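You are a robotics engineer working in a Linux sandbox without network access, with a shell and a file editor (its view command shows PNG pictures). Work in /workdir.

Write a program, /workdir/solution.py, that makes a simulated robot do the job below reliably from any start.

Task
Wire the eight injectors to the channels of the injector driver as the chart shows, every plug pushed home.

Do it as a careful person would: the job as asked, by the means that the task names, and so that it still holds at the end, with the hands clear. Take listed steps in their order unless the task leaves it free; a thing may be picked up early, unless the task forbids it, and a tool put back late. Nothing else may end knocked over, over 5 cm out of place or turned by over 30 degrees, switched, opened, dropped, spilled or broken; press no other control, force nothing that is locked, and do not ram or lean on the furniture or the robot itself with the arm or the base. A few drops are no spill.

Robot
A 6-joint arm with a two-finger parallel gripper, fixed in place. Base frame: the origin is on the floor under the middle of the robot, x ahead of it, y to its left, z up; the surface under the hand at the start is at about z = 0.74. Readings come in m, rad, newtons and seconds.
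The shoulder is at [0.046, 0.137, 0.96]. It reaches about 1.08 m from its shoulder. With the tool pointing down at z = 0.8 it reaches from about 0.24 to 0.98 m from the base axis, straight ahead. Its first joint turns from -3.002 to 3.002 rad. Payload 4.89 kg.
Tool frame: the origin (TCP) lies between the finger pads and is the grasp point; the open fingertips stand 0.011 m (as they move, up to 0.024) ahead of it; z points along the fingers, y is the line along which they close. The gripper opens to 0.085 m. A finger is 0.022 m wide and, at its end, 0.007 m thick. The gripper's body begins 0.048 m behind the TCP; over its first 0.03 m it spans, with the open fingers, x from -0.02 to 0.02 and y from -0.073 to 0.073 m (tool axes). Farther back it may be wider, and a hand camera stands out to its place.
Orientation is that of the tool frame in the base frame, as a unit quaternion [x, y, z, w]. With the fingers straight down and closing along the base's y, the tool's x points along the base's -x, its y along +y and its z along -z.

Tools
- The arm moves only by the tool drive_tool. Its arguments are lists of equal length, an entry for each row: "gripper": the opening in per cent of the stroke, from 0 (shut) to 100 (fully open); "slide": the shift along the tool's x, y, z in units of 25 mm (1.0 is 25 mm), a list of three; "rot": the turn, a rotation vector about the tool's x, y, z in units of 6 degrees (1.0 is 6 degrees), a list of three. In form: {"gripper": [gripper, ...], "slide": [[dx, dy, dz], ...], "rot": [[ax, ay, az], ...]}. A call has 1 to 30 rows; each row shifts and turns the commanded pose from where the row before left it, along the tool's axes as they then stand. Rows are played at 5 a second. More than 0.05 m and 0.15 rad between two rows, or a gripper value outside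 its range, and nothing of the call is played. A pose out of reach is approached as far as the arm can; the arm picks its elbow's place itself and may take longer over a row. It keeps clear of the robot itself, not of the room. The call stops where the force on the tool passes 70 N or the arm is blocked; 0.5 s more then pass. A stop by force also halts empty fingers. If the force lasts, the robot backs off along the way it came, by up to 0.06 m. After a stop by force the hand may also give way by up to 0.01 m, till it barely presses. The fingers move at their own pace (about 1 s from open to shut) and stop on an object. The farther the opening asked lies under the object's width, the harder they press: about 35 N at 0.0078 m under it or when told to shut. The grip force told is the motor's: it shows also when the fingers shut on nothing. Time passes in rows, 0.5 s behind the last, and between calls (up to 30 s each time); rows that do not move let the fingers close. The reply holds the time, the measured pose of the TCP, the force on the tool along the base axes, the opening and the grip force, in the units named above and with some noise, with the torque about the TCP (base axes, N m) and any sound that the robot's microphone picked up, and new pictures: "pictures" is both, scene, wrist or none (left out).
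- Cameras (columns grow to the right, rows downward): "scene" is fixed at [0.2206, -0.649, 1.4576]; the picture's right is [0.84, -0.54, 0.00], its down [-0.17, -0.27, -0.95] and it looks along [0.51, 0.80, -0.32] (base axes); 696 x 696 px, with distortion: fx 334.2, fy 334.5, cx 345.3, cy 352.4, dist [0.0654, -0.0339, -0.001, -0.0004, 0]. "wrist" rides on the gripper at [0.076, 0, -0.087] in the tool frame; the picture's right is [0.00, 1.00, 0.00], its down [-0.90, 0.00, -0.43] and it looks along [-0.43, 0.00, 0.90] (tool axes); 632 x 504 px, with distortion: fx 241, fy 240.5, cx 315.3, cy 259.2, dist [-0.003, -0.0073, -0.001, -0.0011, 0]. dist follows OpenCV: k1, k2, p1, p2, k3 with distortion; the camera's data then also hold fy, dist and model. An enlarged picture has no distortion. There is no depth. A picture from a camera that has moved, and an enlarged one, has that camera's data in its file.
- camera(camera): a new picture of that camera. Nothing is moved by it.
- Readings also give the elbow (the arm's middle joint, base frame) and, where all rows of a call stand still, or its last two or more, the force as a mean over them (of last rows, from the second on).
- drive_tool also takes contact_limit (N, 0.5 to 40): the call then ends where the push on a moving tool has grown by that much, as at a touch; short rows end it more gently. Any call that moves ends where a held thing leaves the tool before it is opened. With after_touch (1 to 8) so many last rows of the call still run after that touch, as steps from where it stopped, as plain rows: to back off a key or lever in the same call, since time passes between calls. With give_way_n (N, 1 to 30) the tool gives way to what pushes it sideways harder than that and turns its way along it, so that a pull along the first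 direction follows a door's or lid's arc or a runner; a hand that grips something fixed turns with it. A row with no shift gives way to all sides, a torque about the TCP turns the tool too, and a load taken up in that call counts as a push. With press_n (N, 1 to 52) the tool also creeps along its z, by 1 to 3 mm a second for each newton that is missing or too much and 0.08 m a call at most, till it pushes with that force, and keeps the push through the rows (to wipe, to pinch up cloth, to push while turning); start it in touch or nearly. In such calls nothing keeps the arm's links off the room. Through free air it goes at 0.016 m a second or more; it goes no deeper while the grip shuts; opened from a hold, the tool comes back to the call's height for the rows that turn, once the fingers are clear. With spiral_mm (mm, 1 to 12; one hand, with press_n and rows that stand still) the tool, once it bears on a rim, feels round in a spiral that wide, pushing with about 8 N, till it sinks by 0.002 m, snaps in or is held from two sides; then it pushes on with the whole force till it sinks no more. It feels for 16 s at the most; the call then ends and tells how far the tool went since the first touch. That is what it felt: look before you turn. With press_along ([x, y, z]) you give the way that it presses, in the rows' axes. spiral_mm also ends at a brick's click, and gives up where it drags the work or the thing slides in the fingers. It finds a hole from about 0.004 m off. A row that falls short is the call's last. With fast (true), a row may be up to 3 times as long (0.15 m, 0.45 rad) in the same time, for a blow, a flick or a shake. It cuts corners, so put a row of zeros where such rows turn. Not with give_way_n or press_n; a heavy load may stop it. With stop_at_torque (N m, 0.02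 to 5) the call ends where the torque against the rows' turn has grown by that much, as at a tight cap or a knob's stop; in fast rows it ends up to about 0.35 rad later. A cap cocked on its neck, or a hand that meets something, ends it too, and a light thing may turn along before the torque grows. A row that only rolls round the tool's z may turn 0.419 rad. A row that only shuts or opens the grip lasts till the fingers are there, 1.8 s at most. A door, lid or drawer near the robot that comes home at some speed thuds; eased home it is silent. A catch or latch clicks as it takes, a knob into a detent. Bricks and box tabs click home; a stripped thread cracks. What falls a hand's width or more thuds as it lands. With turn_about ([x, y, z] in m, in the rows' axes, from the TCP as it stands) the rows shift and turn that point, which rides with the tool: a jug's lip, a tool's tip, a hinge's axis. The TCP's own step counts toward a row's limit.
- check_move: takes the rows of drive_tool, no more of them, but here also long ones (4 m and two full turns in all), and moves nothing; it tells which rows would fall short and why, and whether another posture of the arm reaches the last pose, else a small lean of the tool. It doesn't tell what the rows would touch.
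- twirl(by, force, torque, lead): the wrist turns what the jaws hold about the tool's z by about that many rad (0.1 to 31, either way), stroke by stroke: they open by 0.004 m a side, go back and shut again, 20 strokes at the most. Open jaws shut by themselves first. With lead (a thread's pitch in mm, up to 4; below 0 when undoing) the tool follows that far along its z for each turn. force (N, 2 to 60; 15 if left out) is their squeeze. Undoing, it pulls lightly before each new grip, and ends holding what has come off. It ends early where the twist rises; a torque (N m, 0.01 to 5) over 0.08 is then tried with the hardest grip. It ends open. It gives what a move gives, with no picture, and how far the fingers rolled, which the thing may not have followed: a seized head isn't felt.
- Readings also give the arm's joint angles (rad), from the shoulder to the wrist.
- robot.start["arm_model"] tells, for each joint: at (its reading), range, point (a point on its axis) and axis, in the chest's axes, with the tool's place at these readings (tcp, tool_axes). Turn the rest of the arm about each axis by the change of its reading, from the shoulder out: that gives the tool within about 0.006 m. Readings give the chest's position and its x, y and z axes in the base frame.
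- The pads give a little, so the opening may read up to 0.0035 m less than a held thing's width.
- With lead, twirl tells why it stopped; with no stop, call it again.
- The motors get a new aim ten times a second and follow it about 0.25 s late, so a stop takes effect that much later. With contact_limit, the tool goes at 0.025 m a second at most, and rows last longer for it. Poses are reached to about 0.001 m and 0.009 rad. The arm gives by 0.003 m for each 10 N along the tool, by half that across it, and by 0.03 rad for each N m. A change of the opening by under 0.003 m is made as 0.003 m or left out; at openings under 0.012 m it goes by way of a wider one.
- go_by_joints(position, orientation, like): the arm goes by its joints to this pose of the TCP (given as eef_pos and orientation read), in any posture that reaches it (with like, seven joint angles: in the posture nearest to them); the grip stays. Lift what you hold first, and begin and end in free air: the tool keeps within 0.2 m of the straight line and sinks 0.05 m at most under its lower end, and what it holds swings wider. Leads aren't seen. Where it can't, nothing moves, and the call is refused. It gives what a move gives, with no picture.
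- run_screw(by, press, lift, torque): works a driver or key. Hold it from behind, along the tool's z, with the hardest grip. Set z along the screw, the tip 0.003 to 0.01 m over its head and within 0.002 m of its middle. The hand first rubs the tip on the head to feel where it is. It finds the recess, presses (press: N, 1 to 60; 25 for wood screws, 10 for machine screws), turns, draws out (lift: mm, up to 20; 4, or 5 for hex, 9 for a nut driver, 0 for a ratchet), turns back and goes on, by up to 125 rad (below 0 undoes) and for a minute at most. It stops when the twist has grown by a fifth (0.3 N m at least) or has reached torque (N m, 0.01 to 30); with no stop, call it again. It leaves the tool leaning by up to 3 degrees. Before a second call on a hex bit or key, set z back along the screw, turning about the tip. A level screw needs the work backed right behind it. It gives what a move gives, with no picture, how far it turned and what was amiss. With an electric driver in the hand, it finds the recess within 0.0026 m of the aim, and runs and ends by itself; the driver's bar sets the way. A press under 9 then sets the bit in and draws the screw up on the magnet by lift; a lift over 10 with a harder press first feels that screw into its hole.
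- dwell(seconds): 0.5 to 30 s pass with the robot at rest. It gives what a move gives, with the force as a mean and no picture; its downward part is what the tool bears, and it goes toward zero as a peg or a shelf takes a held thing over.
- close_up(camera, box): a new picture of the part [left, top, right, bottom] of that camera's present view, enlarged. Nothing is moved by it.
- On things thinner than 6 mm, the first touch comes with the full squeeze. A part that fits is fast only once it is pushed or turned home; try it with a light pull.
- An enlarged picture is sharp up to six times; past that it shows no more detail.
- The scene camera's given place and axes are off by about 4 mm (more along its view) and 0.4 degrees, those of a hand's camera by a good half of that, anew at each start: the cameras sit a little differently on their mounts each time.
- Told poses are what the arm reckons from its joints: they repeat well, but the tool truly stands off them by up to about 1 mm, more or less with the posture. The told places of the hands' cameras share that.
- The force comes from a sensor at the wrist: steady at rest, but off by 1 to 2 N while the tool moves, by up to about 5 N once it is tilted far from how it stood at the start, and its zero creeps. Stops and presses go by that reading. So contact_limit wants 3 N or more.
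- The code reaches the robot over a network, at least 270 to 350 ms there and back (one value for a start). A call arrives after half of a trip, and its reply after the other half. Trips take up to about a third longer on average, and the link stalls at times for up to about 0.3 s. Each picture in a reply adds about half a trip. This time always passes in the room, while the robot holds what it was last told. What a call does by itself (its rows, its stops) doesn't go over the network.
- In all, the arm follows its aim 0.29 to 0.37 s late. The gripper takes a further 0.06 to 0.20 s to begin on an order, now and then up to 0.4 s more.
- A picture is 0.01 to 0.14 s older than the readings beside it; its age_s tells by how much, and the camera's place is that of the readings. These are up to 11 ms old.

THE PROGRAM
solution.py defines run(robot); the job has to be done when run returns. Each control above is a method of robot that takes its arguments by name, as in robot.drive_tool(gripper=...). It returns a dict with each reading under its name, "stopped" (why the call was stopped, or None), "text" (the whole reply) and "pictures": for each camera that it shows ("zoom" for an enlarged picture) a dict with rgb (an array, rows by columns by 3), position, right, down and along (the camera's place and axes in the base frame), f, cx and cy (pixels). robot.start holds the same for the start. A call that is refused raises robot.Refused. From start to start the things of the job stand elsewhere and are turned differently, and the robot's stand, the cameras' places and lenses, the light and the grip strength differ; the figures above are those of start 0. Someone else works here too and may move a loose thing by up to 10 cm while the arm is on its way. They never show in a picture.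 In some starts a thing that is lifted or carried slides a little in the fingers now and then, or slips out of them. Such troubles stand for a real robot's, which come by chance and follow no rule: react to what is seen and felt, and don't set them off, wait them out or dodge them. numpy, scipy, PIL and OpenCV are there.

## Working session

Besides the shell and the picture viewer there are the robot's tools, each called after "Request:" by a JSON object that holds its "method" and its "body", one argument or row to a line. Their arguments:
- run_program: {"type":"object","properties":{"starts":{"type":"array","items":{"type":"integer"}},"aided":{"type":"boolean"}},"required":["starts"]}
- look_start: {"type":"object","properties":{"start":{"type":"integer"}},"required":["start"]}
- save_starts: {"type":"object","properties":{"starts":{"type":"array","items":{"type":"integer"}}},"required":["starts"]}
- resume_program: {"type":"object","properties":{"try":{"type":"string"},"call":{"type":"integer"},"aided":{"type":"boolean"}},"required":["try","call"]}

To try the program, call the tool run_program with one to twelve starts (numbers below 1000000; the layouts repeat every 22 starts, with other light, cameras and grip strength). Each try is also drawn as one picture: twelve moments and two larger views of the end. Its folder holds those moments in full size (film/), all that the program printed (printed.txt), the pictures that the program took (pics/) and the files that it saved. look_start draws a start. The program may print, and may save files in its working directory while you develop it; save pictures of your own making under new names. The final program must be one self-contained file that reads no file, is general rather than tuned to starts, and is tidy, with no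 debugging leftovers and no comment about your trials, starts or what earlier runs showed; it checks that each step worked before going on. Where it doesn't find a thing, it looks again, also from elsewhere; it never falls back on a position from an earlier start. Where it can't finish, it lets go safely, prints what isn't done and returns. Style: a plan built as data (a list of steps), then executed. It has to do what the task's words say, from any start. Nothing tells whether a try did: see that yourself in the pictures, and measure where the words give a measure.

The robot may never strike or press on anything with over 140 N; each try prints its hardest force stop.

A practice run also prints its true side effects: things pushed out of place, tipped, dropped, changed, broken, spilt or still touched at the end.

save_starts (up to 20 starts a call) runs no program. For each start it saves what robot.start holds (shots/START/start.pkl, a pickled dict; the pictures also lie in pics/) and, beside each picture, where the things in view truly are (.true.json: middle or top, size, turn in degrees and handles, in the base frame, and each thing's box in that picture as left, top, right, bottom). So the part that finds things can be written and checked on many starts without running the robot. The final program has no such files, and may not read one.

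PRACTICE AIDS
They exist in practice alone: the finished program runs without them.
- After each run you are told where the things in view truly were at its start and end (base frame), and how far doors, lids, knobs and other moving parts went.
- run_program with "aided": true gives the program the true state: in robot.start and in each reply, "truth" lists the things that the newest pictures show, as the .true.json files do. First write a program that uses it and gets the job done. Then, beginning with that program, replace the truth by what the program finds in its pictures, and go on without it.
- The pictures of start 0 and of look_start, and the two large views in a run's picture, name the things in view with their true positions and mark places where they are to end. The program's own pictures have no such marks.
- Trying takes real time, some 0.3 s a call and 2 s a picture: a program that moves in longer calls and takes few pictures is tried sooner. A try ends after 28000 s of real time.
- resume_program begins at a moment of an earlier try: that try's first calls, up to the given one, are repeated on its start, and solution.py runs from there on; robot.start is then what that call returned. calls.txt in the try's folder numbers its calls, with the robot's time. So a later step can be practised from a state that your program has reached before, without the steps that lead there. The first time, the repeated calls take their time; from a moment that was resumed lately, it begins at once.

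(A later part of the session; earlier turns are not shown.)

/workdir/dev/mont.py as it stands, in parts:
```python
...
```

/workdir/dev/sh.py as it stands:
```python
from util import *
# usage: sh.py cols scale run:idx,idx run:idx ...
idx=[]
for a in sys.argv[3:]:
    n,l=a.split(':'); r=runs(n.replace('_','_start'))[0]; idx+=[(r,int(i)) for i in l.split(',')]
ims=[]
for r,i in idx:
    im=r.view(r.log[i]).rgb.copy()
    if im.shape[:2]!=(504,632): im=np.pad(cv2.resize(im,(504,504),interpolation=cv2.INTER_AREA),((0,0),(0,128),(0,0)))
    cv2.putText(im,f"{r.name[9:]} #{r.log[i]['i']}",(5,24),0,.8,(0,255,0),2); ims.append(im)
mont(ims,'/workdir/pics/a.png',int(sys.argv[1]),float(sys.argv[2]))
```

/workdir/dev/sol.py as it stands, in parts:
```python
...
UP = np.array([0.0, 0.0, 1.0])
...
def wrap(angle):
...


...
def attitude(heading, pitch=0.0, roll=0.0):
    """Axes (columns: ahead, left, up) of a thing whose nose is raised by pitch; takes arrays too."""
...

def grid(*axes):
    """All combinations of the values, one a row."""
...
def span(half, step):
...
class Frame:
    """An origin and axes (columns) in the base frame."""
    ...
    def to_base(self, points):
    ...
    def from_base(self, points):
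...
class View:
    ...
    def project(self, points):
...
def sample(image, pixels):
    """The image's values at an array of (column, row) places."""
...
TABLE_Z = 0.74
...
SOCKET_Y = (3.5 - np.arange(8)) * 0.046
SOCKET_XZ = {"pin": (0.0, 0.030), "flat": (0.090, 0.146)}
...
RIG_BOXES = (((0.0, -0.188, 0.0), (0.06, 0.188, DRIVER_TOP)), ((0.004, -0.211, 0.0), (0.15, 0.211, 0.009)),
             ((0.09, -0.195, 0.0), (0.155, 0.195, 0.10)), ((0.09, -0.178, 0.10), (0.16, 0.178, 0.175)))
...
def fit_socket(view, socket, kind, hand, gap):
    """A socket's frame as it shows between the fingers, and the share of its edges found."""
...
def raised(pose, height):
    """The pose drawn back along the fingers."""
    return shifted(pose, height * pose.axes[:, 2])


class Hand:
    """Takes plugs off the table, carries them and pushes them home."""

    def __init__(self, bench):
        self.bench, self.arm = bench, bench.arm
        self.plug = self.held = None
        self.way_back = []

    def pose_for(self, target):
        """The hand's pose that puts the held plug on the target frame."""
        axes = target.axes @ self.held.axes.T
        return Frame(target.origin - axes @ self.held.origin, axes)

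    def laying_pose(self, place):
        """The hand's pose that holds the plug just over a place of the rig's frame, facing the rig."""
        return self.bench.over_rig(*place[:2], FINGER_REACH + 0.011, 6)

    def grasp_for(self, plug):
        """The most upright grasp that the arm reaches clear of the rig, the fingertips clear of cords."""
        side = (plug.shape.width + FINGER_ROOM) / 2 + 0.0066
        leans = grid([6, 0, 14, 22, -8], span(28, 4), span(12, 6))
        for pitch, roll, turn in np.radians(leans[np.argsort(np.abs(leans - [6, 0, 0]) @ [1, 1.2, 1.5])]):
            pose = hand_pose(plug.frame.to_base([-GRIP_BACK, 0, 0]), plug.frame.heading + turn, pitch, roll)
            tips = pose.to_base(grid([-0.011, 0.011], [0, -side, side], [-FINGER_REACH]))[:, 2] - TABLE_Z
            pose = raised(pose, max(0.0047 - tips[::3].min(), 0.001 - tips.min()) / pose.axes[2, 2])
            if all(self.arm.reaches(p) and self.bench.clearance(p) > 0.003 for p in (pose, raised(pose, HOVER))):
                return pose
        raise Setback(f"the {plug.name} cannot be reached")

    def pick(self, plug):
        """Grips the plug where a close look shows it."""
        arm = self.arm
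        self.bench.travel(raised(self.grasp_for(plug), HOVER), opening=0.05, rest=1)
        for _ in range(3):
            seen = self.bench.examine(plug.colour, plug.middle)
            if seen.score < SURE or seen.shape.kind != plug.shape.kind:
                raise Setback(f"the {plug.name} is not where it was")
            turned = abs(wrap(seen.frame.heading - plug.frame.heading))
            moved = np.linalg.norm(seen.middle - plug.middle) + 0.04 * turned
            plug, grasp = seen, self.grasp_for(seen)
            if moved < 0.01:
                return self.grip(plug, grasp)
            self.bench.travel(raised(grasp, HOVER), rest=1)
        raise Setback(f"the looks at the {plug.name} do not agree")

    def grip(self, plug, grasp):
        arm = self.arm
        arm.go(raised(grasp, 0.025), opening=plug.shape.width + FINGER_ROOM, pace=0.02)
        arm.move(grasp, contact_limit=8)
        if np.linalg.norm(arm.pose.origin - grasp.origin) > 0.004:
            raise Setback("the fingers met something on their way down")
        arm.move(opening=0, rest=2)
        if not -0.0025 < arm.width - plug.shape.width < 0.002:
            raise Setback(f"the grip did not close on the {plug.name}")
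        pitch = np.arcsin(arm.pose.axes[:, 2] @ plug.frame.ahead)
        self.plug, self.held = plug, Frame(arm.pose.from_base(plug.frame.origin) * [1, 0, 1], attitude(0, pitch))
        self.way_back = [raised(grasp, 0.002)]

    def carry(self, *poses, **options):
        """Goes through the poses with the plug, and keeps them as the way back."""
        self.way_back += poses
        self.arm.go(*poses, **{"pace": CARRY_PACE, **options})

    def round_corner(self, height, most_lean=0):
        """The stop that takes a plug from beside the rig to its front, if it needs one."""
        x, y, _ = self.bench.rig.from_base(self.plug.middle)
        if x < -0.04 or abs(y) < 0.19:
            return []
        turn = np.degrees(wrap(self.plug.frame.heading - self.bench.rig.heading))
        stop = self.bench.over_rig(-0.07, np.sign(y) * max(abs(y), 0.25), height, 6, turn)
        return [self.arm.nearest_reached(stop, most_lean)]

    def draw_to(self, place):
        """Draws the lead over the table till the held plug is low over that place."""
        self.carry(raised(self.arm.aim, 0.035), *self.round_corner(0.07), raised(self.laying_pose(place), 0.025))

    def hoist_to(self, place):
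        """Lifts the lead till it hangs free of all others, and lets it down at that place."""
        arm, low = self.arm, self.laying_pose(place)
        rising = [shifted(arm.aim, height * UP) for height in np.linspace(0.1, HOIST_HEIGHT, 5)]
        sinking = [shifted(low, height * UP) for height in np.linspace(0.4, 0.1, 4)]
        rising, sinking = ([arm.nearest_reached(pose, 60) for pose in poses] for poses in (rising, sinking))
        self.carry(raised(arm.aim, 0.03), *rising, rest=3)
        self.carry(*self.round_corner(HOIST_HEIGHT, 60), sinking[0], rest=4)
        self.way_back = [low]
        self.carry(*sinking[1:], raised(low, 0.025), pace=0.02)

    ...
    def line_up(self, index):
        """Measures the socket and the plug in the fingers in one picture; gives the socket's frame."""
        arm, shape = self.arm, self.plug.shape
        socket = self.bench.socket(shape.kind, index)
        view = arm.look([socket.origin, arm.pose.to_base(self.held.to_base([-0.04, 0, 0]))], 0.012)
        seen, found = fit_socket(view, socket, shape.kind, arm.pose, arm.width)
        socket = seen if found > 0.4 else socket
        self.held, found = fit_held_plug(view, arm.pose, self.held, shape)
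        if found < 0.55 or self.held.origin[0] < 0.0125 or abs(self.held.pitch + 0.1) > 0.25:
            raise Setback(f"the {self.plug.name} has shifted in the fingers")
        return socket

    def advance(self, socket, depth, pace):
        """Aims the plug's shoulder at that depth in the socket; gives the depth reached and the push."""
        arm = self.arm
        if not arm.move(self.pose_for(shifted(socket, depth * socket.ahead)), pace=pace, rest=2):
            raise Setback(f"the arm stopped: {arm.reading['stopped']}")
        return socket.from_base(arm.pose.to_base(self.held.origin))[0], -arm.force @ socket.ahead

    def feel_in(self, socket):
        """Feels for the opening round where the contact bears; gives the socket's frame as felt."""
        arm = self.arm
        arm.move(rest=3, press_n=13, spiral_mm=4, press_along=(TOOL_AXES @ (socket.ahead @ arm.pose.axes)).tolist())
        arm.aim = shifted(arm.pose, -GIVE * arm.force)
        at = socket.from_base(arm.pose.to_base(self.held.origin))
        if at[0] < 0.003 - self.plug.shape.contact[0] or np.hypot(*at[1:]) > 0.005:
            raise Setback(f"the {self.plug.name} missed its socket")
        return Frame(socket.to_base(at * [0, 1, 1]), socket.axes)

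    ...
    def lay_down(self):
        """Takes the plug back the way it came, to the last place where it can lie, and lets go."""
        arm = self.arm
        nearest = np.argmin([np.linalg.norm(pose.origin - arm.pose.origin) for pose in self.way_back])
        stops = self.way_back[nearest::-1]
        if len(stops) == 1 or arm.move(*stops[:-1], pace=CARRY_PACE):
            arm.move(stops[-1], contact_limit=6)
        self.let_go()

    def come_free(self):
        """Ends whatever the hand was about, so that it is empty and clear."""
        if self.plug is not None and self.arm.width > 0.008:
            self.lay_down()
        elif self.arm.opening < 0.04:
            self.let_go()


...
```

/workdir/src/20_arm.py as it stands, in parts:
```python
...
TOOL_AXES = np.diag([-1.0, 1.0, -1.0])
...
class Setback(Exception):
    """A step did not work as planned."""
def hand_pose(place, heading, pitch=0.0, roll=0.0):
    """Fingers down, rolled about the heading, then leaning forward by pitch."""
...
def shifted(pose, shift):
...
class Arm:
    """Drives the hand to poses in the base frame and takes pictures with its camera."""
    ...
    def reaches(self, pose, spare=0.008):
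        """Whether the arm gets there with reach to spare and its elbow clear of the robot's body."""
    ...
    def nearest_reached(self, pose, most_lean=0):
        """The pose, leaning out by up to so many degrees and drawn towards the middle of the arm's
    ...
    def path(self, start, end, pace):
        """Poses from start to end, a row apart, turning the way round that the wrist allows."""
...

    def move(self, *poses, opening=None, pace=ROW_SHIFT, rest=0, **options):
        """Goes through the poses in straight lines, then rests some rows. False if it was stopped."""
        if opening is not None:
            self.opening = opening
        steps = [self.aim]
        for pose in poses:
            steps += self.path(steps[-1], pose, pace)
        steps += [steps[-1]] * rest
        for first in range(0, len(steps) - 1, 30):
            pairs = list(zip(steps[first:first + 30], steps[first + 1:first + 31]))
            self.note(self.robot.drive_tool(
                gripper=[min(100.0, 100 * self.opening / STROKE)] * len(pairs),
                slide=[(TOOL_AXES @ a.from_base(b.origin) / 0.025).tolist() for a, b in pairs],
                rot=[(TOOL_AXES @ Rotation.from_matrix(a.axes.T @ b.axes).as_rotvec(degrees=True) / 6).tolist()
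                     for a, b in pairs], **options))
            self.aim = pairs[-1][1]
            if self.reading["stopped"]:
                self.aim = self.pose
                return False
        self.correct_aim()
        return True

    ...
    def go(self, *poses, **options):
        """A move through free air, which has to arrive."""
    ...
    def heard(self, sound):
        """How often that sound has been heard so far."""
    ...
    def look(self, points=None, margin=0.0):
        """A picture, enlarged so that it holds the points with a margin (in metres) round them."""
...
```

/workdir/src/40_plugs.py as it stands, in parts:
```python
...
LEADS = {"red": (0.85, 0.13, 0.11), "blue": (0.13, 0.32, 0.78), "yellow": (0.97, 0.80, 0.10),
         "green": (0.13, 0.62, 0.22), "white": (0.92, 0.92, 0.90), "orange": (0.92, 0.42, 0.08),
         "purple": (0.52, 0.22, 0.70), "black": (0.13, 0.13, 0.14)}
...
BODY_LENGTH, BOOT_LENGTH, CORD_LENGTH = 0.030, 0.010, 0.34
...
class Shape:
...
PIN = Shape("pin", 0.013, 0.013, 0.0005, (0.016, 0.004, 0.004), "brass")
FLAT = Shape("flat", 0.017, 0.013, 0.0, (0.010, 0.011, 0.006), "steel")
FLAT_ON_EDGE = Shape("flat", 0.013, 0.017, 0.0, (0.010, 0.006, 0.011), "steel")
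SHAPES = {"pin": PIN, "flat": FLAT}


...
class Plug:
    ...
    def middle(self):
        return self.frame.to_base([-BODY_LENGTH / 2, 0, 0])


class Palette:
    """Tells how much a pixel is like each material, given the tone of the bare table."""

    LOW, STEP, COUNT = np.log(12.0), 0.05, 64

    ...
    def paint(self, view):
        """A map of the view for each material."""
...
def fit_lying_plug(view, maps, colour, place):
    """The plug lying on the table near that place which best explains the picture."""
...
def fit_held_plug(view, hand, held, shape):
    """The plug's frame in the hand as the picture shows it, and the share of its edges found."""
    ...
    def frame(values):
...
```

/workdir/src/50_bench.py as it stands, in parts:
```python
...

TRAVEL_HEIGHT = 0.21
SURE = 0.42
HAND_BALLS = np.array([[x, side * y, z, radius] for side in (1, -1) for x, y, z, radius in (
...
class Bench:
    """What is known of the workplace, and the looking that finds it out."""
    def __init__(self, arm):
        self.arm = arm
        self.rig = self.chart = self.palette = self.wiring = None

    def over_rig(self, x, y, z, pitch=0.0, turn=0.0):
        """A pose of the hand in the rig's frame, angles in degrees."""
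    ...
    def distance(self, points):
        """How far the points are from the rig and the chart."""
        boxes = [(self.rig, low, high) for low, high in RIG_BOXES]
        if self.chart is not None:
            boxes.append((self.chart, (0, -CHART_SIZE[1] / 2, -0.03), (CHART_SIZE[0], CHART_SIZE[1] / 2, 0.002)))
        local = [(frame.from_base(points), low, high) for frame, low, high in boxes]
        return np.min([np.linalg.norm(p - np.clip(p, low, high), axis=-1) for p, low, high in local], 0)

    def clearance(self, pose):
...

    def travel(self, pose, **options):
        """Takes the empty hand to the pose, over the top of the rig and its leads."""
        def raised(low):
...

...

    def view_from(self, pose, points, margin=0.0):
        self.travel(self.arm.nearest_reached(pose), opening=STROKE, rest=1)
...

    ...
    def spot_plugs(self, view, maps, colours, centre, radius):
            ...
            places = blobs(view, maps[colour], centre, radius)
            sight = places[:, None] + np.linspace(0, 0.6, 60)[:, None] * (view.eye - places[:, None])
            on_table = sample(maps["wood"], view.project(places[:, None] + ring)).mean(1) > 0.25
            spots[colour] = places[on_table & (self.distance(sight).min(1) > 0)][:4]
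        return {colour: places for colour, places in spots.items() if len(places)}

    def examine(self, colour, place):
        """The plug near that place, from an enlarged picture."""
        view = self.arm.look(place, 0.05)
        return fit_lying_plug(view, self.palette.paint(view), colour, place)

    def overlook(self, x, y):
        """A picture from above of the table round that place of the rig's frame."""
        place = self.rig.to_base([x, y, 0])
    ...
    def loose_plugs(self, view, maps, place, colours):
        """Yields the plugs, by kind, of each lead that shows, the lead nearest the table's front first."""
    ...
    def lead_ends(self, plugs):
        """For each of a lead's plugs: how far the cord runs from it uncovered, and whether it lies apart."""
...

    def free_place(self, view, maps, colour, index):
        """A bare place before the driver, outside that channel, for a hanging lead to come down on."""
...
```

```bash
cd /workdir && grep -h -B3 -A5 TEXT runs/016_start10/trace.txt | cut -c1-420 | head -12; grep -h TEXT runs/016_start{0,4,13}/trace.txt | cut -c1-260; grep -n "tip \[ 1.8" runs/016_start13/trace.txt | cut -c1-150; cat dev/t_held.py dev/util.py
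```

```text
 130.7 c70 p26    adv -19.0 [-19.2  -0.6  -0.2] [ 1.4 -0.6  0.6] 12.9
 132.8 c71 p26    adv -11.0 [-18.4  -0.2  -0.9] [-20.   -1.9   5. ] 12.9
 139.0 c72 p26    mv feel_in [-32, -24, 49] 0 F [-7.5, -0.9, 0.0] w 12.9 stopped in row 3: it sank and bears again, or is held from two sides; the commanded pose is now the measured one
 139.0 c72 p26    TEXT t: 139.0 | eef_pos: [0.4027, -0.2804, 0.7894] | orientation: [0.378, 0.92, -0.036, 0.102] | force: [-0.1, -1.1, -0.2] | mean force: [-5.89, 4.71, 0.05] | ft_torque: [0.22, 0.15, -0.01] | width: 0.0129 | grip_force: 37.4 | joint angles: [-1.03, 0.286, 0.0, 2.464, 2.958, 1.508, -0.244] | elbow: [0.128, -0.0989, 1.368] | joints allow a turn about the tool's z of: [3.316, -2.793] | the tool went si
 141.5 c73 p26    adv 7.0 [-6.6  0.  -1.1] [-30.3  -3.    5.6] 12.9
 143.2 c74 p26    adv 10.2 [-3.1  0.1 -1.6] [-30.5  -0.9   5.5] 12.9
 144.8 c75 p26    adv 13.4 [ 3.9 -0.2 -0.9] [-18.1  -0.2   4.5] 12.9
 146.4 c76 p26    adv 16.6 [ 3.9 -0.2 -0.8] [-26.   -2.    6.6] 12.9
 146.4 c76 p26 SETBACK the white pin plug did not click
--
 215.6 c116 p40    adv -13.0 [-13.   -0.2  -0.4] [ 0.6 -0.3  0.3] 16.8
 217.6 c117 p40    adv -5.0 [-9.5 -0.5 -0.4] [-15.1  -1.5   4. ] 16.8
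 119.2 c68 p25    TEXT t: 119.2 | eef_pos: [0.6352, 0.3342, 0.7909] | orientation: [-0.377, 0.923, 0.02, 0.067] | force: [-0.7, -0.7, 0.5] | mean force: [-6.55, -5.13, 0.23] | ft_torque: [0.0, 0.02, 0.03] | width: 0.0127 | grip_force: 34.8 | joint angles: [0.3
 156.5 c89 p32    TEXT t: 156.5 | eef_pos: [0.6702, 0.4333, 0.9105] | orientation: [-0.388, 0.92, 0.017, 0.047] | force: [-0.5, -0.6, 0.4] | mean force: [-6.03, -6.34, 0.54] | ft_torque: [-0.04, 0.02, 0.0] | width: 0.0169 | grip_force: 34.9 | joint angles: [0.
 124.3 c71 p26    TEXT t: 124.3 | eef_pos: [0.5674, 0.2656, 0.7922] | orientation: [-0.387, 0.92, 0.021, 0.059] | force: [-1.4, -1.7, -0.4] | mean force: [-5.43, -5.66, -0.34] | ft_torque: [0.0, -0.08, -0.02] | width: 0.0128 | grip_force: 34.7 | joint angles: 
 162.8 c89 p31    TEXT t: 162.8 | eef_pos: [0.5984, 0.3621, 0.908] | orientation: [-0.381, 0.923, 0.029, 0.046] | force: [-0.2, -1.5, -0.3] | mean force: [-5.59, -6.97, -0.81] | ft_torque: [-0.03, -0.06, -0.04] | width: 0.0168 | grip_force: 34.7 | joint angles
 120.8 c66 p23    TEXT t: 120.8 | eef_pos: [0.6729, 0.2308, 0.7919] | orientation: [-0.378, 0.923, 0.022, 0.069] | force: [-1.4, -0.4, -0.3] | mean force: [-5.83, -4.93, -0.43] | ft_torque: [-0.16, 0.09, -0.04] | width: 0.0129 | grip_force: 32.0 | joint angles
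372: 668.6 c383 p150   held flat [ 18.6  -0.  -24.7] tip [ 1.8  0.4 -2.4] [ 0.  -0.9  3.7] 0.81
from util import *
import sol
res={'pin':[],'flat':[]}; out={'pin':[],'flat':[]}; dl={'pin':[],'flat':[]}
newz=sol.plug_zones
def oldz(shape):
    z=newz(shape); side,top=shape.width/2,shape.height/2
    rim = np.vstack([grid(np.linspace(-0.027, -0.003, 5), [-side - 0.002, side + 0.002]), grid([-0.033], [-side + MM, side - MM]), grid([0.003], [-side + MM, side - MM])])
    z["rim above"]=np.column_stack([rim, np.full(len(rim), top - MM)]); z["rim below"]=np.column_stack([rim, np.full(len(rim), -top + MM)]); length,wide,thick=shape.contact; z["contact"]=grid(length - np.array([0.001, 0.003, 0.005]), [-wide / 3, wide / 3], [thick / 2]); z["boot"]=grid([-0.039, -0.037, -0.035], [0], [0.002]); return z
for r in runs(sys.argv[1]):
    for e in r.log:
        if 'held' not in e: continue
        v=r.view(e); hand=Frame(*e['pose']); held=Frame(*e['held']); sh=SHAPES[e['kind']]
        if r.name<'015':
            e0=r.log[e['i']-1]; v0=r.view(e0); m=r.pal.paint(v0)
            sol.plug_zones=oldz; a=fit_lying_plug(v0,m,e['colour'],np.array(e0['points'])); sol.plug_zones=newz; b=fit_lying_plug(v0,m,e['colour'],np.array(e0['points']))
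            dx=a.frame.from_base(b.frame.origin)[0]; held=shifted(held,dx*held.ahead); dl[e['kind']].append((dx*1e3,b.score-a.score))
        t=time.time(); f,q=fit_held_plug(v,hand,held,sh)
        tip=f.to_base([sh.contact[0],0,0]); d=held.from_base(tip)-[sh.contact[0],0,0]
        ang=Rotation.from_matrix(held.axes.T@f.axes).as_euler('ZYX',degrees=True)
        row=[]
        for P,D in plug_outline(sh):
            px,n=v.normals(hand.to_base(f.to_base(P)),D@f.axes.T@hand.axes.T); st=span(7,.25)
            pr=sample(v.smooth,px[:,None]+st[:,None]*n[:,None]).mean(0); g=np.linalg.norm(np.gradient(pr,axis=0),axis=1)*np.exp(-(st/7)**2)
            row.append(st[g.argmax()])
        res[e['kind']].append(row); out[e['kind']].append(np.r_[d*1e3,ang])
        if len(sys.argv)>2: print(r.name,e['i'],e['kind'],e['colour'],(d*1e3).round(1),ang.round(1),round(q,2),round(time.time()-t,2))
for k in res:
    A=np.array(res[k]); print(k,len(A),np.round(dl[k],2).T); print(' med',np.median(A,0).round(1)); print(' mad',np.median(np.abs(A-np.median(A,0)),0).round(1))
    O=np.array(out[k]); print(' pose med',np.median(O,0).round(2),'mad',np.median(np.abs(O-np.median(O,0)),0).round(2))
import sys,pickle,glob,json,time,os
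sys.path.insert(0,'/workdir/dev')
from sol import *
from mont import mont
from PIL import Image
np.set_printoptions(precision=4, suppress=True, linewidth=200)
def loadpic(png):
    d=json.load(open(png[:-4]+'.json')); d['rgb']=np.array(Image.open(png).convert('RGB')); return d
def shots(pat): return [(f.split('/')[-2],pickle.load(open(f,'rb'))) for f in sorted(glob.glob(f'/workdir/runs/{pat}/shots.pkl'))]
def dots(im,uv,col=(0,255,0),r=0):
    for u,v in np.atleast_2d(uv):
        if abs(u)<1e4 and abs(v)<1e4: cv2.circle(im,(int(round(u)),int(round(v))),r,col,-1)
    return im
class Run:
    def __init__(s,d):
        s.dir=d if d.startswith('/') else '/workdir/runs/'+d; s.name=s.dir.split('/')[-1]
        s.d=pickle.load(open(s.dir+'/log.pkl','rb')); s.log=s.d['log']; s.rig=Frame(*s.d['rig']) if s.d['rig'] else None
        s.chart=Frame(*s.d['chart']) if s.d['chart'] else None; s._pal=None
        P=sorted((f for f in glob.glob(s.dir+'/pics/*.png') if '/000_' not in f),key=lambda f:int(f.split('/')[-1].split('_')[0]))
        for i,(e,f) in enumerate(zip(s.log,P)): e['png']=f; e['i']=i
    @property
    def pal(s):
        if s._pal is None: s._pal=Palette(s.d['wood'])
        return s._pal
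    def view(s,e):
        return View(loadpic(e['png']),e['offset'])
    def bench(s):
        b=Bench(None); b.rig=s.rig; b.chart=s.chart; b.palette=s.pal; return b
def runs(pat): return [Run(os.path.dirname(f)) for f in sorted(glob.glob(f'/workdir/runs/{pat}/log.pkl'),key=lambda f:(f.split('/')[-2][:3],int(f.split('start')[-1].split('/')[0])))]
def show(r,idx,out='/workdir/pics/a.png',cols=2,scale=1.0):
    ims=[]
    for k in idx:
        rr,i=(r,k) if not isinstance(k,tuple) else k
        im=rr.view(rr.log[i]).rgb.copy(); cv2.putText(im,f"{rr.name[4:]} #{rr.log[i]['i']} {rr.log[i]['who'][0]}",(5,20),0,.7,(0,255,0),2); ims.append(im)
    mont(ims,out,cols,scale)
```

```bash
cd /workdir && grep -nE "trace|chose|SETBACK" runs/016_start0/trace.txt | cut -c1-110 | sed -n 1,60p | awk '{$1=$1};1' | cut -d' ' -f3- | paste -sd'|' | cut -c1-2200; echo; grep -nE "trace|chose|SETBACK" runs/016_start4/trace.txt | cut -c1-110 | awk '{$1=$1};1' | cut -d' ' -f3- | paste -sd'|' | cut -c1-1500
```

```text
c17 p10 trace red [inf inf] apart|c17 p10 chose red pin plug draw [-90. 93. 0.]|c55 p23 trace white [inf inf] touches|c55 p23 chose white pin plug hoist [-110. -113. 0.]|c98 p36 trace orange [inf inf] apart|c98 p36 chose orange pin plug draw [-130. -159. 0.]|c120 p44 SETBACK the orange flat plug is not where it was|c146 p57 trace purple [inf inf] touches|c146 p57 chose purple pin plug hoist [-110. -175. 0.]|c194 p77 trace black [inf inf] apart|c194 p77 chose black pin plug draw [-130. -221. 0.]|c232 p88 trace blue [0.225 0.124] touches|c235 p91 trace yellow [0.078 0.274] touches|c242 p97 trace green [inf inf] apart|c242 p97 chose green pin plug hoist [-110. 159. 0.]|c280 p108 trace blue [0.224 0.124] touches|c283 p111 trace yellow [0.079 0.274] touches|c287 p113 chose blue pin plug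 hoist [-110. 205. 0.]|c327 p125 trace yellow [0.013 0.007] touches|c331 p127 chose yellow pin plug hoist [-110. 261. 0.]|c335 p128 SETBACK the fingers met something on their way down|c343 p133 trace yellow [0.01 0.005] touches|c347 p135 chose yellow flat plug hoist [-110. 261. 0.]|c351 p136 SETBACK the fingers met something on their way down|c359 p141 trace yellow [0.009 0.004] touches|c363 p143 chose yellow pin plug hoist [-110. 261. 0.]|c367 p144 SETBACK the fingers met something on their way down|c375 p149 trace yellow [0.013 0.007] touches|c379 p151 chose yellow flat plug hoist [-110. 261. 0.]|c383 p152 SETBACK the fingers met something on their way down

c17 p10 trace red [inf inf] touches|c17 p10 chose red pin plug hoist [-110. 83. 0.]|c55 p21 trace white [0.03 0.004] touches|c58 p24 trace orange [inf inf] touches|c58 p24 chose orange pin plug hoist [-110. -103. 0.]|c98 p35 trace white [0.212 0.143] touches|c101 p38 trace purple [0.137 0.218] touches|c113 p49 trace black [inf inf] apart|c113 p49 chose black pin plug hoist [-110. -159. 0.]|c151 p60 trace white [0.212 0.142] touches|c154 p63 trace purple [0.138 0.22 ] touches|c159 p66 chose white pin plug hoist [-110. -205. 0.]|c199 p79 trace purple [inf inf] touches|c199 p79 chose purple pin plug hoist [-110. -251. 0.]|c203 p80 SETBACK the fingers met something on their way down|c211 p85 trace purple [0.032 0.036] touches|c216 p88 chose purple flat plug hoist [-110. -251. 0.]|c220 p89 SETBACK the fingers met something on their way down|c228 p94 trace purple [0.038 0.041] touches|c233 p97 chose purple pin plug hoist [-110. -251. 0.]|c237 p98 SETBACK the fingers met something on their way down|c245 p103 trace purple [inf inf] touches|c250 p106 chose purple flat plug hoist [-110. -251. 0.]|c254 p107 SETBACK the fingers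 met something on their way down
```

```bash
cd /workdir && python3 dev/sh.py 3 0.8 016_0:108,125,128 016_4:60,79,80 && echo ok
```

```text
ok
```

View /workdir/pics/a.png

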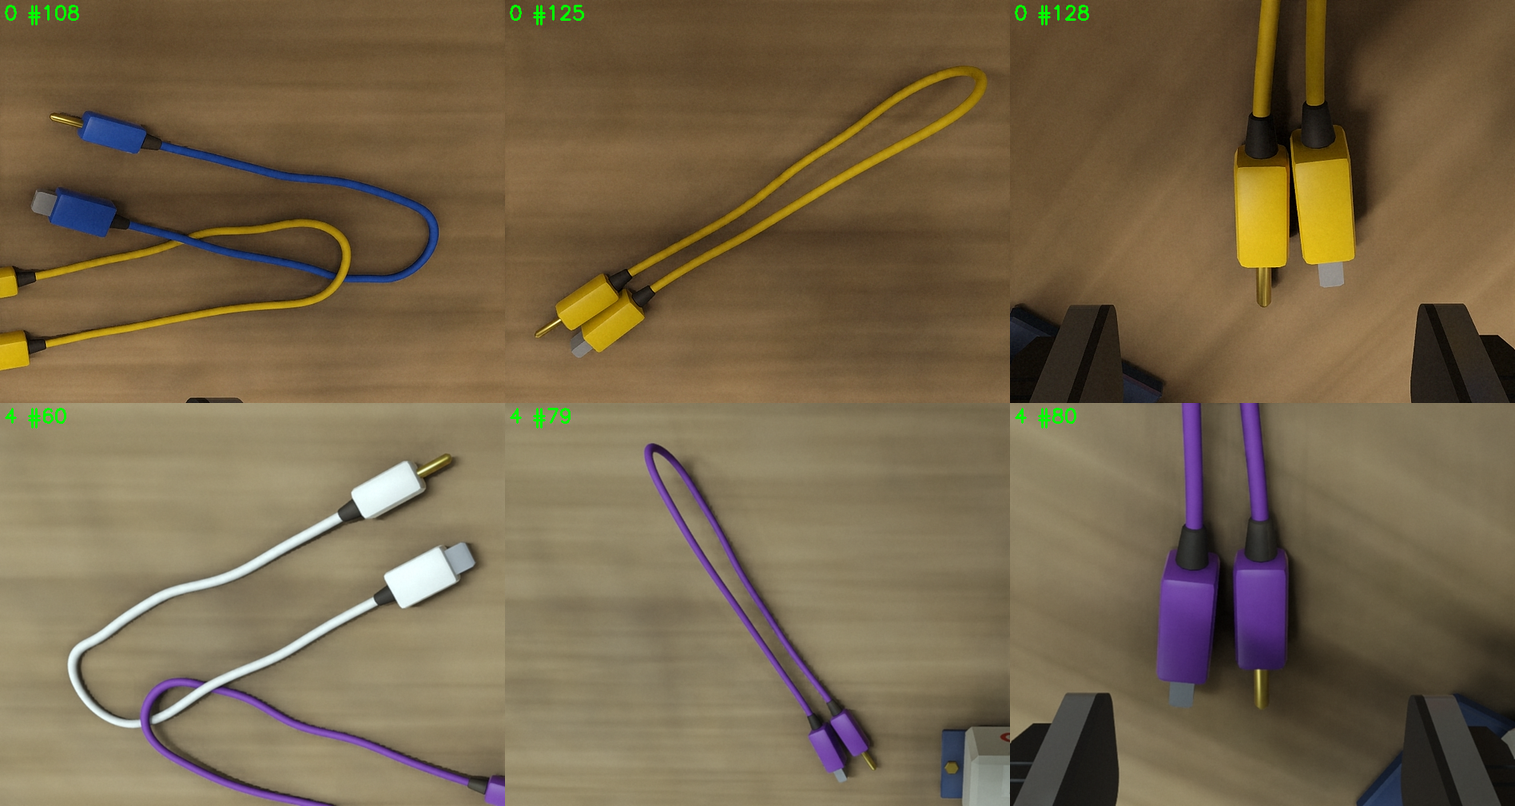

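```bash
cd /workdir && cp -r src src_v16 && python3 - <<'E'
import re
def sub(path, old, new, count=1):
    s=open(path).read(); assert s.count(old)>=1,(path,old); open(path,'w').write(s.replace(old,new,count))
# ---- arm
sub('src/20_arm.py','''    def move(self, *poses, opening=None''','''    def route(self, start, end, pace, detours=2):
        """The path from start to end, bent inwards where it would leave the arm's range."""
        poses = self.path(start, end, pace)
        beyond = [pose for pose in poses[:-1] if not self.reaches(pose, 0.004)]
        if not beyond or not detours:
            return poses
        via = self.nearest_reached(beyond[len(beyond) // 2])
        return self.route(start, via, pace, detours - 1) + self.route(via, end, pace, detours - 1)

    def move(self, *poses, opening=None''')
sub('src/20_arm.py','steps += self.path(steps[-1], pose, pace)','steps += self.route(steps[-1], pose, pace)')
# ---- plugs
sub('src/40_plugs.py','''SHAPES = {"pin": PIN, "flat": FLAT}
''','''CORD = Shape("cord", 0.004, 0.004, 0.0, (0.0, 0.0, 0.0), "")
SHAPES = {"pin": PIN, "flat": FLAT}
''')
sub('src/40_plugs.py','''        return self.frame.to_base([-BODY_LENGTH / 2, 0, 0])
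''','''        return self.frame.to_base([-BODY_LENGTH / 2, 0, 0])

    @property
    def cord(self):
        """The piece of cord behind the boot, as a thing to be gripped like a plug."""
        return Plug(self.colour, CORD, shifted(self.frame, -0.036 * self.frame.ahead), self.score)
''')
# ---- bench
sub('src/50_bench.py','''TRAVEL_HEIGHT = 0.21
''','''TRAVEL_HEIGHT, LOOP_ROOM = 0.21, 0.185
''')
sub('src/50_bench.py','''        self.rig = self.chart = self.palette = self.wiring = None
''','''        self.rig = self.chart = self.palette = self.wiring = None
        self.seated = {}
''')
sub('src/50_bench.py','''        """How far the points are from the rig and the chart."""
        boxes = [(self.rig, low, high) for low, high in RIG_BOXES]
''','''        """How far the points are from the rig, the plugs in it and the chart."""
        boxes = [(self.rig, low, high) for low, high in RIG_BOXES]
        boxes += [(self.socket(*seat), (-0.036, -0.008, -0.007), (0, 0.008, 0.007)) for seat in self.seated]
''')
s=open('src/50_bench.py').read()
a=s.index('    def travel(self'); b=s.index('    def view_from(')
s=s[:a]+'''    def in_sight(self, view, places):
        """Whether the camera sees each place past the rig and the plugs in it."""
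        places = np.atleast_2d(places)[:, None]
        return self.distance(places + np.linspace(0, 0.6, 60)[:, None] * (view.eye - places)).min(1) > 0

    def lifted(self, pose):
        """The pose at travelling height, or higher."""
        return self.arm.nearest_reached(shifted(pose, max(0.0, TABLE_Z + TRAVEL_HEIGHT - pose.origin[2]) * UP))

    def climb(self, start):
        """Goes to start and up to travelling height, feeling for a lead that catches on the hand."""
        arm, came_from = self.arm, self.arm.aim
        side = np.sign(self.rig.from_base(start.origin)[1])
        for aside in ([0, 0, 0], [-0.02, 0.04 * side, 0], [-0.08, 0, 0]):
            low = arm.nearest_reached(shifted(start, self.rig.axes @ aside))
            if arm.move(low, self.lifted(low), contact_limit=7):
                return
            if "left the tool" in arm.reading["stopped"]:
                raise Setback("the plug slipped out of the fingers")
            arm.move(shifted(arm.aim, (came_from.origin - arm.aim.origin)[2] * UP), came_from, contact_limit=12)
        raise Setback("a lead has caught on the hand")

    def leave_loops(self):
        """If the hand is low among the wired leads, takes it out sideways from under them and up."""
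        x, y, z = self.rig.from_base(self.arm.aim.origin)
        wired = [SOCKET_Y[index] for kind, index in self.seated if ("flat", self.wiring[index]) in self.seated and kind == "pin"]
        if wired and -0.25 < x < 0 and z < TRAVEL_HEIGHT - 0.02:
            right, left = min(wired) - LOOP_ROOM, max(wired) + LOOP_ROOM
            if right - 0.03 < y < left + 0.03:
                out = min(y, right) if y - right < left - y else max(y, left)
                self.climb(shifted(self.arm.aim, self.rig.axes @ [min(0.0, -0.04 - x), out - y, 0]))

    def travel(self, pose, **options):
        """Takes the empty hand to the pose, over the top of the rig and its leads."""
        arm = self.arm
        if np.linalg.norm(pose.origin - arm.aim.origin) < 0.04 and pose.ahead @ arm.aim.ahead > 0.9:
            return arm.go(pose, **options)
        self.leave_loops()
        stops = [self.lifted(end) for end in (arm.aim, pose) if end.origin[2] < TABLE_Z + TRAVEL_HEIGHT - 0.01]
        arm.go(*stops, pose, **options)

'''+s[b:]
s=s.replace('''            sight = places[:, None] + np.linspace(0, 0.6, 60)[:, None] * (view.eye - places[:, None])
''','').replace("(self.distance(sight).min(1) > 0)][:4]","self.in_sight(view, places)][:4]")
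s=s.replace('''        view = self.arm.look(place, 0.05)
        return fit_lying_plug(view, self.palette.paint(view), colour, place)
''','''        view = self.arm.look(place, 0.05)
        plug = fit_lying_plug(view, self.palette.paint(view), colour, place)
        plug.score *= self.in_sight(view, plug.middle)[0]
        return plug
''')
a=s.index('    def free_place(')
s=s[:a]+'''    def free_place(self, view, maps, plug, channel):
        """A bare place before the driver, outside the channel, to let a lead down on by this plug."""
        side = np.sign(SOCKET_Y[channel])
        inset = 0.09 * (plug.shape.kind == "flat")
        places = grid([-0.11, -0.09, -0.13], SOCKET_Y[channel] + side * np.arange(0.06, 0.18, 0.01), [0])
        clutter = np.max([maps[other] for other in LEADS if other != plug.colour], 0)
        around = places[:, None] + grid(span(0.05, 0.003), side * (0.05 + span(0.09, 0.003)), [0.005])
        cost = sample(clutter, view.project(self.rig.to_base(around))).mean(1)
        return places[np.argmin(cost + 0.1 * np.linalg.norm(places - places[1], axis=1))] + [0, side * inset, 0]

    def empty_seats(self):
        """Looks over the sockets that were plugged; gives those whose plug shows from nowhere."""
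        missing = dict(self.seated)
        top = grid(np.linspace(-0.027, -0.006, 8), span(0.004, 0.002), [PIN.height / 2])
        for x, y in ((0.0, 0.09), (0.0, -0.09), (0.07, 0.0), (-0.04, 0.0), (0.05, 0.16), (0.05, -0.16)):
            if not missing:
                break
            view = self.view_from(self.over_rig(x, y, 0.28, -10), None)
            maps = self.palette.paint(view)
            missing = {seat: colour for seat, colour in missing.items()
                       if sample(maps[colour], view.project(self.socket(*seat).to_base(top))).mean() < 0.4}
        return list(missing)


'''
open('src/50_bench.py','w').write(s)
E
cat > src/60_skills.py <<'E'
# --------------------------------------------------------------------------- handling plugs

GRIP_BACK, FINGER_REACH, FINGER_ROOM = 0.018, 0.0236, 0.009
HOVER, STANDOFF, HOIST_HEIGHT = 0.06, 0.012, 0.53
CARRY_PACE = 0.03
GIVE = 0.00032


def raised(pose, height):
    """The pose drawn back along the fingers."""
    return shifted(pose, height * pose.axes[:, 2])


def opening_for(shape):
    return shape.width + min(FINGER_ROOM, shape.width)


class Hand:
    """Takes plugs off the table, carries them and pushes them home."""

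    def __init__(self, bench):
        self.bench, self.arm = bench, bench.arm
        self.plug = self.held = None
        self.way_back = []

    def pose_for(self, target):
        """The hand's pose that puts the held plug on the target frame."""
        axes = target.axes @ self.held.axes.T
        return Frame(target.origin - axes @ self.held.origin, axes)

    def laying_pose(self, place):
        """The hand's pose that holds the plug just over a place of the rig's frame, facing the rig."""
        return self.arm.nearest_reached(self.bench.over_rig(*place[:2], FINGER_REACH + 0.011, 6))

    def gate(self, channel):
        """The low pose beside a channel where the hand is out of reach of the wired leads."""
        return self.bench.over_rig(-0.06, SOCKET_Y[channel] + 0.14 * np.sign(SOCKET_Y[channel]), 0.067, 6)

    def grasp_for(self, plug):
        """The most upright grasp that the arm reaches clear of the rig, the fingertips clear of cords."""
        side = opening_for(plug.shape) / 2 + 0.0066
        leans = grid([6, 0, 14, 22, -8], span(28, 4), span(12, 6))
        for pitch, roll, turn in np.radians(leans[np.argsort(np.abs(leans - [6, 0, 0]) @ [1, 1.2, 1.5])]):
            pose = hand_pose(plug.frame.to_base([-GRIP_BACK, 0, 0]), plug.frame.heading + turn, pitch, roll)
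            tips = pose.to_base(grid([-0.011, 0.011], [0, -side, side], [-FINGER_REACH]))[:, 2] - TABLE_Z
            lowest = 0.0007 if plug.shape is CORD else 0.0047
            pose = raised(pose, max(lowest - tips[::3].min(), 0.0007 - tips.min()) / pose.axes[2, 2])
            if all(self.arm.reaches(p) and self.bench.clearance(p) > 0.003 for p in (pose, raised(pose, HOVER))):
                return pose
        raise Setback(f"the {plug.name} cannot be reached")

    def pick(self, plug):
        """Grips the plug where a close look shows it; if it is hemmed in, the cord behind it."""
        for _ in range(4):
            self.bench.travel(raised(self.grasp_for(plug), HOVER), opening=0.05, rest=1)
            expected, plug = plug, self.bench.examine(plug.colour, plug.middle)
            if plug.score < SURE or plug.shape.kind != expected.shape.kind:
                raise Setback(f"the {expected.name} is not where it was")
            turned = abs(wrap(plug.frame.heading - expected.frame.heading))
            if np.linalg.norm(plug.middle - expected.middle) + 0.04 * turned < 0.01:
                if any(self.grip(part, self.grasp_for(part)) for part in (plug, plug.cord)):
                    return
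                raise Setback(f"there is no room for the fingers at the {plug.name}")
        raise Setback(f"the looks at the {plug.name} do not agree")

    def grip(self, plug, grasp):
        """Goes down to the grasp and shuts the fingers. False if they met something on the way."""
        arm = self.arm
        arm.go(raised(grasp, 0.025), opening=opening_for(plug.shape), pace=0.02)
        arm.move(grasp, contact_limit=8)
        if np.linalg.norm(arm.pose.origin - grasp.origin) > 0.004:
            arm.move(raised(grasp, 0.025))
            return False
        arm.move(opening=0, rest=2)
        if not -0.0025 < arm.width - plug.shape.width < 0.002:
            raise Setback(f"the grip did not close on the {plug.name}")
        pitch = np.arcsin(arm.pose.axes[:, 2] @ plug.frame.ahead)
        self.plug, self.held = plug, Frame(arm.pose.from_base(plug.frame.origin) * [1, 0, 1], attitude(0, pitch))
        self.way_back = [raised(grasp, 0.002)]
        return True

    def carry(self, *poses, **options):
        """Goes through the poses with the plug, and keeps them as the way back."""
        self.way_back += poses
        self.arm.go(*poses, **{"pace": CARRY_PACE, **options})

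    def round_corner(self, height, most_lean=0):
        """The stop that takes a plug from beside the rig to its front, if it needs one."""
        x, y, _ = self.bench.rig.from_base(self.plug.middle)
        if x < -0.04 or abs(y) < 0.19:
            return []
        turn = np.degrees(wrap(self.plug.frame.heading - self.bench.rig.heading))
        stop = self.bench.over_rig(-0.07, np.sign(y) * max(abs(y), 0.25), height, 6, turn)
        return [self.arm.nearest_reached(stop, most_lean)]

    def draw_to(self, place):
        """Draws the lead over the table till the held plug is low over that place."""
        self.carry(raised(self.arm.aim, 0.035), *self.round_corner(0.07), raised(self.laying_pose(place), 0.025))
        self.way_back = [self.laying_pose(place)]

    def hoist_to(self, place):
        """Lifts the lead till it hangs free of all others, and lets it down at that place."""
        arm, low = self.arm, self.laying_pose(place)
        self.carry(raised(arm.aim, 0.03))
        self.bench.leave_loops()
        rising = [shifted(arm.aim, part * (TABLE_Z + HOIST_HEIGHT - arm.aim.origin[2]) * UP)
                  for part in np.linspace(0.2, 1, 5)]
        sinking = [shifted(low, height * UP) for height in np.linspace(0.4, 0.1, 4)]
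        rising, sinking = ([arm.nearest_reached(pose, 60) for pose in poses] for poses in (rising, sinking))
        self.carry(*rising, rest=3)
        self.carry(*self.round_corner(HOIST_HEIGHT - 0.03, 60), sinking[0], rest=4)
        self.way_back = [low]
        self.carry(*sinking[1:], raised(low, 0.025), pace=0.02)

    def standoff(self, index):
        """The hand's pose that holds the plug a little before its socket."""
        shape = self.plug.shape
        socket = self.bench.socket(shape.kind, index)
        return self.pose_for(shifted(socket, -(shape.contact[0] + STANDOFF) * socket.ahead))

    def bring_to_channel(self, channel):
        """Brings the held pin plug before the channel, low and from the side."""
        self.way_back = [self.laying_pose([-0.09, SOCKET_Y[channel] + 0.06 * np.sign(SOCKET_Y[channel])])]
        self.carry(self.bench.over_rig(-0.075, SOCKET_Y[channel], 0.06, 6), self.standoff(channel), rest=1)

    def bring_to_injector(self, channel, injector):
        """Brings the held flat plug out beside its channel, up, and over the wired leads to the injector."""
        arm, gate = self.arm, self.gate(channel)
        self.carry(raised(arm.aim, 0.035), *self.round_corner(0.07))
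        self.bench.climb(gate)
        self.way_back = [self.laying_pose(self.bench.rig.from_base(gate.origin)), arm.aim]
        above = arm.nearest_reached(self.bench.over_rig(0.01, SOCKET_Y[injector], TRAVEL_HEIGHT, 6))
        self.carry(above, self.standoff(injector), rest=1)

    def line_up(self, index):
        """Measures the socket and the plug in the fingers in one picture; gives the socket's frame."""
        arm, shape = self.arm, self.plug.shape
        socket = self.bench.socket(shape.kind, index)
        view = arm.look([socket.origin, arm.pose.to_base(self.held.to_base([-0.04, 0, 0]))], 0.012)
        seen, found = fit_socket(view, socket, shape.kind, arm.pose, arm.width)
        socket = seen if found > 0.4 else socket
        self.held, found = fit_held_plug(view, arm.pose, self.held, shape)
        if found < 0.55 or self.held.origin[0] < 0.0125 or abs(self.held.pitch + 0.1) > 0.25:
            raise Setback(f"the {self.plug.name} has shifted in the fingers")
        return socket

    def depth_in(self, socket):
        """Where the held plug's shoulder is in the socket's frame."""
        return socket.from_base(self.arm.pose.to_base(self.held.origin))

    def advance(self, socket, depth, pace):
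        """Aims the plug's shoulder at that depth in the socket; gives the push that results."""
        arm = self.arm
        if not arm.move(self.pose_for(shifted(socket, depth * socket.ahead)), pace=pace, rest=2):
            raise Setback(f"the arm stopped: {arm.reading['stopped']}")
        return -arm.force @ socket.ahead

    def enter(self, socket):
        """Slides the contact in, feeling for the opening if it bears; gives the socket's frame as felt."""
        arm, length = self.arm, self.plug.shape.contact[0]
        self.advance(socket, -length - 0.003, 0.005)
        if all(self.advance(socket, entered - length, 0.003) < 11 for entered in (0.005, 0.008)):
            return socket
        arm.move(rest=3, press_n=13, spiral_mm=4, press_along=(TOOL_AXES @ (socket.ahead @ arm.pose.axes)).tolist())
        arm.aim = shifted(arm.pose, -GIVE * arm.force)
        at = self.depth_in(socket)
        if at[0] < -0.55 * length or np.hypot(*at[1:]) > 0.005:
            raise Setback(f"the {self.plug.name} missed its socket")
        return Frame(socket.to_base(at * [0, 1, 1]), socket.axes)

    def press(self, socket, clicks):
        """Pushes ever harder till a click is heard. False if the plug slides in the fingers instead."""
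        for push in (22, 32, 42, 52):
            self.advance(socket, push * GIVE, 0.004)
            depth = self.depth_in(socket)[0]
            if self.arm.heard("snap") > clicks or depth > 0.003:
                break
        self.advance(socket, depth + 0.001, 0.005)
        return self.arm.heard("snap") > clicks

    def take_from_behind(self, socket):
        """Shuts the fingers on the boot of the entered plug, so that they bear on its rear face."""
        self.arm.move(opening=opening_for(self.plug.shape), rest=2)
        self.held = Frame(self.held.axes @ [BODY_LENGTH + 0.0135, 0, 0.003 - FINGER_REACH], self.held.axes)
        self.advance(socket, -0.007, 0.01)
        self.arm.move(opening=0, rest=2)

    def push_home(self, index):
        """Pushes the held plug into its socket till it clicks, and lets go."""
        plug, clicks = self.plug, self.arm.heard("snap")
        socket = self.enter(self.line_up(index))
        if not self.press(socket, clicks):
            self.take_from_behind(socket)
            if not self.press(socket, clicks):
                raise Setback(f"the {plug.name} did not click")
        self.bench.seated[plug.shape.kind, index] = plug.colour
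        self.let_go(0.014 if plug.shape is PIN else 0.05)

    def unplug(self, channel):
        """Comes at the channel's pin plug from the side and pulls it out."""
        arm, bench = self.arm, self.bench
        plug = Plug(bench.seated["pin", channel], PIN, bench.socket("pin", channel), 1.0)
        grasp, pops = bench.over_rig(-0.022, SOCKET_Y[channel], SOCKET_XZ["pin"][1] + 0.022, 6), arm.heard("pop")
        bench.travel(arm.nearest_reached(self.gate(channel)), opening=opening_for(PIN))
        if not self.grip(plug, grasp):
            raise Setback(f"there is no room for the fingers at the {plug.name}")
        self.advance(plug.frame, -0.03, 0.003)
        if arm.heard("pop") == pops:
            self.plug = None
            raise Setback(f"the {plug.name} does not come out")
        del bench.seated["pin", channel]
        self.way_back = [self.laying_pose(bench.rig.from_base(self.gate(channel).origin))]

    def let_go(self, lift=0.05):
        arm = self.arm
        arm.move(opening=max(arm.width, PIN.width) + FINGER_ROOM, rest=2)
        self.plug = self.held = None
        arm.move(arm.nearest_reached(raised(arm.aim, lift)))

    def lay_down(self):
        """Takes the plug back the way it came, to the last place where it can lie, and lets go."""
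        arm = self.arm
        nearest = np.argmin([np.linalg.norm(pose.origin - arm.pose.origin) for pose in self.way_back])
        low, *stops = self.way_back[:nearest + 1]
        if arm.move(*stops[::-1], raised(low, 0.025), pace=CARRY_PACE):
            arm.move(low, contact_limit=6)
        self.let_go(0.03)

    def come_free(self):
        """Ends whatever the hand was about, so that it is empty and clear."""
        if self.plug is not None and self.arm.width > 0.002:
            self.lay_down()
        elif self.arm.opening < 0.002:
            self.let_go(0.03)


E
cat > src/70_job.py <<'E'
# --------------------------------------------------------------------------- the job

class Job:
    """The steps of the wiring."""

    def __init__(self, robot):
        self.arm = Arm(robot)
        self.bench = Bench(self.arm)
        self.hand = Hand(self.bench)
        self.tries = Counter()

    def lead_options(self, channel, side):
        """Yields the loose plugs on that side of the rig, each with how well its lead would come away
        by it, whether the lead can be drawn over the table, and a free place for it."""
        bench, front, first = self.bench, None, side * SOCKET_Y[channel] > 0
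        loose = [colour for colour in LEADS if colour not in bench.seated.values()]
        for x, y in ((-0.06, 0.22), (0.14, 0.31), (-0.1, 0.38)):
            view, maps, place = bench.overlook(x, side * y)
            front = front or (view, maps)
            for plugs in bench.loose_plugs(view, maps, place, loose):
                if not any(side * bench.rig.from_base(plug.middle)[1] > -0.03 for plug in plugs.values()):
                    continue
                for plug, run, apart in bench.lead_ends(plugs):
                    ahead, aside, _ = bench.rig.from_base(plug.middle)
                    merit = min(run, 0.4) + 0.1 * (plug.shape is PIN and run > 0.4) - 0.2 * self.tries[plug.name]
                    drawable = first and apart and (ahead < -0.02 or abs(aside) > 0.22)
                    yield merit, plug, drawable, bench.free_place(*front, plug, channel)
                first = False
                if len(plugs) == 2:
                    loose.remove(plug.colour)

    def choose_plug(self, channel):
        """The first pin plug of an uncovered lead, else the plug by which a lead comes away best."""
        for side in np.sign(SOCKET_Y[channel]) * np.array([1, -1]):
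            options = []
            for option in self.lead_options(channel, side):
                options.append(option)
                if option[0] > 0.45:
                    break
            if options:
                return max(options, key=lambda option: option[0])[1:]
        raise Setback("no loose lead was found")

    def plug_channel(self, channel):
        """Takes a loose lead and pushes its pin plug into the channel."""
        hand = self.hand
        for _ in range(5):
            if ("pin", channel) in self.bench.seated:
                return
            plug, drawable, place = self.choose_plug(channel)
            self.tries[plug.name] += 1
            hand.pick(plug)
            if drawable and hand.plug.shape is PIN:
                hand.draw_to([-0.075, SOCKET_Y[channel]])
            else:
                hand.hoist_to(place)
            if hand.plug.shape is PIN:
                self.tries[plug.name] -= 1
                hand.bring_to_channel(channel)
                return hand.push_home(channel)
            hand.lay_down()
        raise Setback("no pin plug came free")

    def find_flat(self, channel):
        """The flat plug of the channel's lead, if it lies where the hand can get at it."""
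        bench, side = self.bench, np.sign(SOCKET_Y[channel])
        for x, y in ((-0.08, SOCKET_Y[channel] + side * 0.12), (0.08, side * 0.3), (-0.14, SOCKET_Y[channel])):
            view, maps, place = bench.overlook(x, y)
            for plugs in bench.loose_plugs(view, maps, place, [bench.seated["pin", channel]]):
                if "flat" in plugs:
                    ahead, aside, _ = bench.rig.from_base(plugs["flat"].middle)
                    among_loops = len(bench.seated) > 1 and ahead > -0.17 and side * (aside - SOCKET_Y[channel]) < -0.02
                    return None if among_loops else plugs["flat"]
        return None

    def lay_out_again(self, channel):
        """Unplugs the channel's lead, lets it hang and come down beside the channel, and plugs it again."""
        self.hand.unplug(channel)
        self.hand.hoist_to([-0.11, SOCKET_Y[channel] + 0.08 * np.sign(SOCKET_Y[channel])])
        self.hand.bring_to_channel(channel)
        self.hand.push_home(channel)

    def plug_injector(self, channel):
        """Pushes the flat plug of the channel's lead into the injector that the chart gives."""
        hand, injector = self.hand, self.bench.wiring[channel]
        self.plug_channel(channel)
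        for _ in range(4):
            if ("flat", injector) in self.bench.seated:
                return
            self.tries[channel] += 1
            plug = self.find_flat(channel) if self.tries[channel] % 4 else None
            if plug is None:
                self.lay_out_again(channel)
                continue
            hand.pick(plug)
            if hand.plug.shape is FLAT:
                self.tries[channel] = 0
                hand.bring_to_injector(channel, injector)
                return hand.push_home(injector)
            hand.draw_to([-0.09, SOCKET_Y[channel] + 0.1 * np.sign(SOCKET_Y[channel])])
            hand.lay_down()
        raise Setback("the flat plug does not come to lie within reach")


def wiring_order(wiring):
    """The channels from the middle outwards, so that no loop hangs in the way; long crossings late."""
    sides, order = [[3, 2, 1, 0], [4, 5, 6, 7]], []
    while any(sides):
        order.append(min(filter(None, sides), key=lambda side: abs(wiring[side[0]] - side[0])).pop(0))
    return order


E
nproc; free -g | head -2; ls shots | head -30 | paste -sd' '
```

```text
2
               total        used        free      shared  buff/cache   available
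Mem:               3           0           3           0           0           3
0 1 10 11 12 13 14 15 16 17 18 19 2 20 21 3 4 5 6 7 8 9
```

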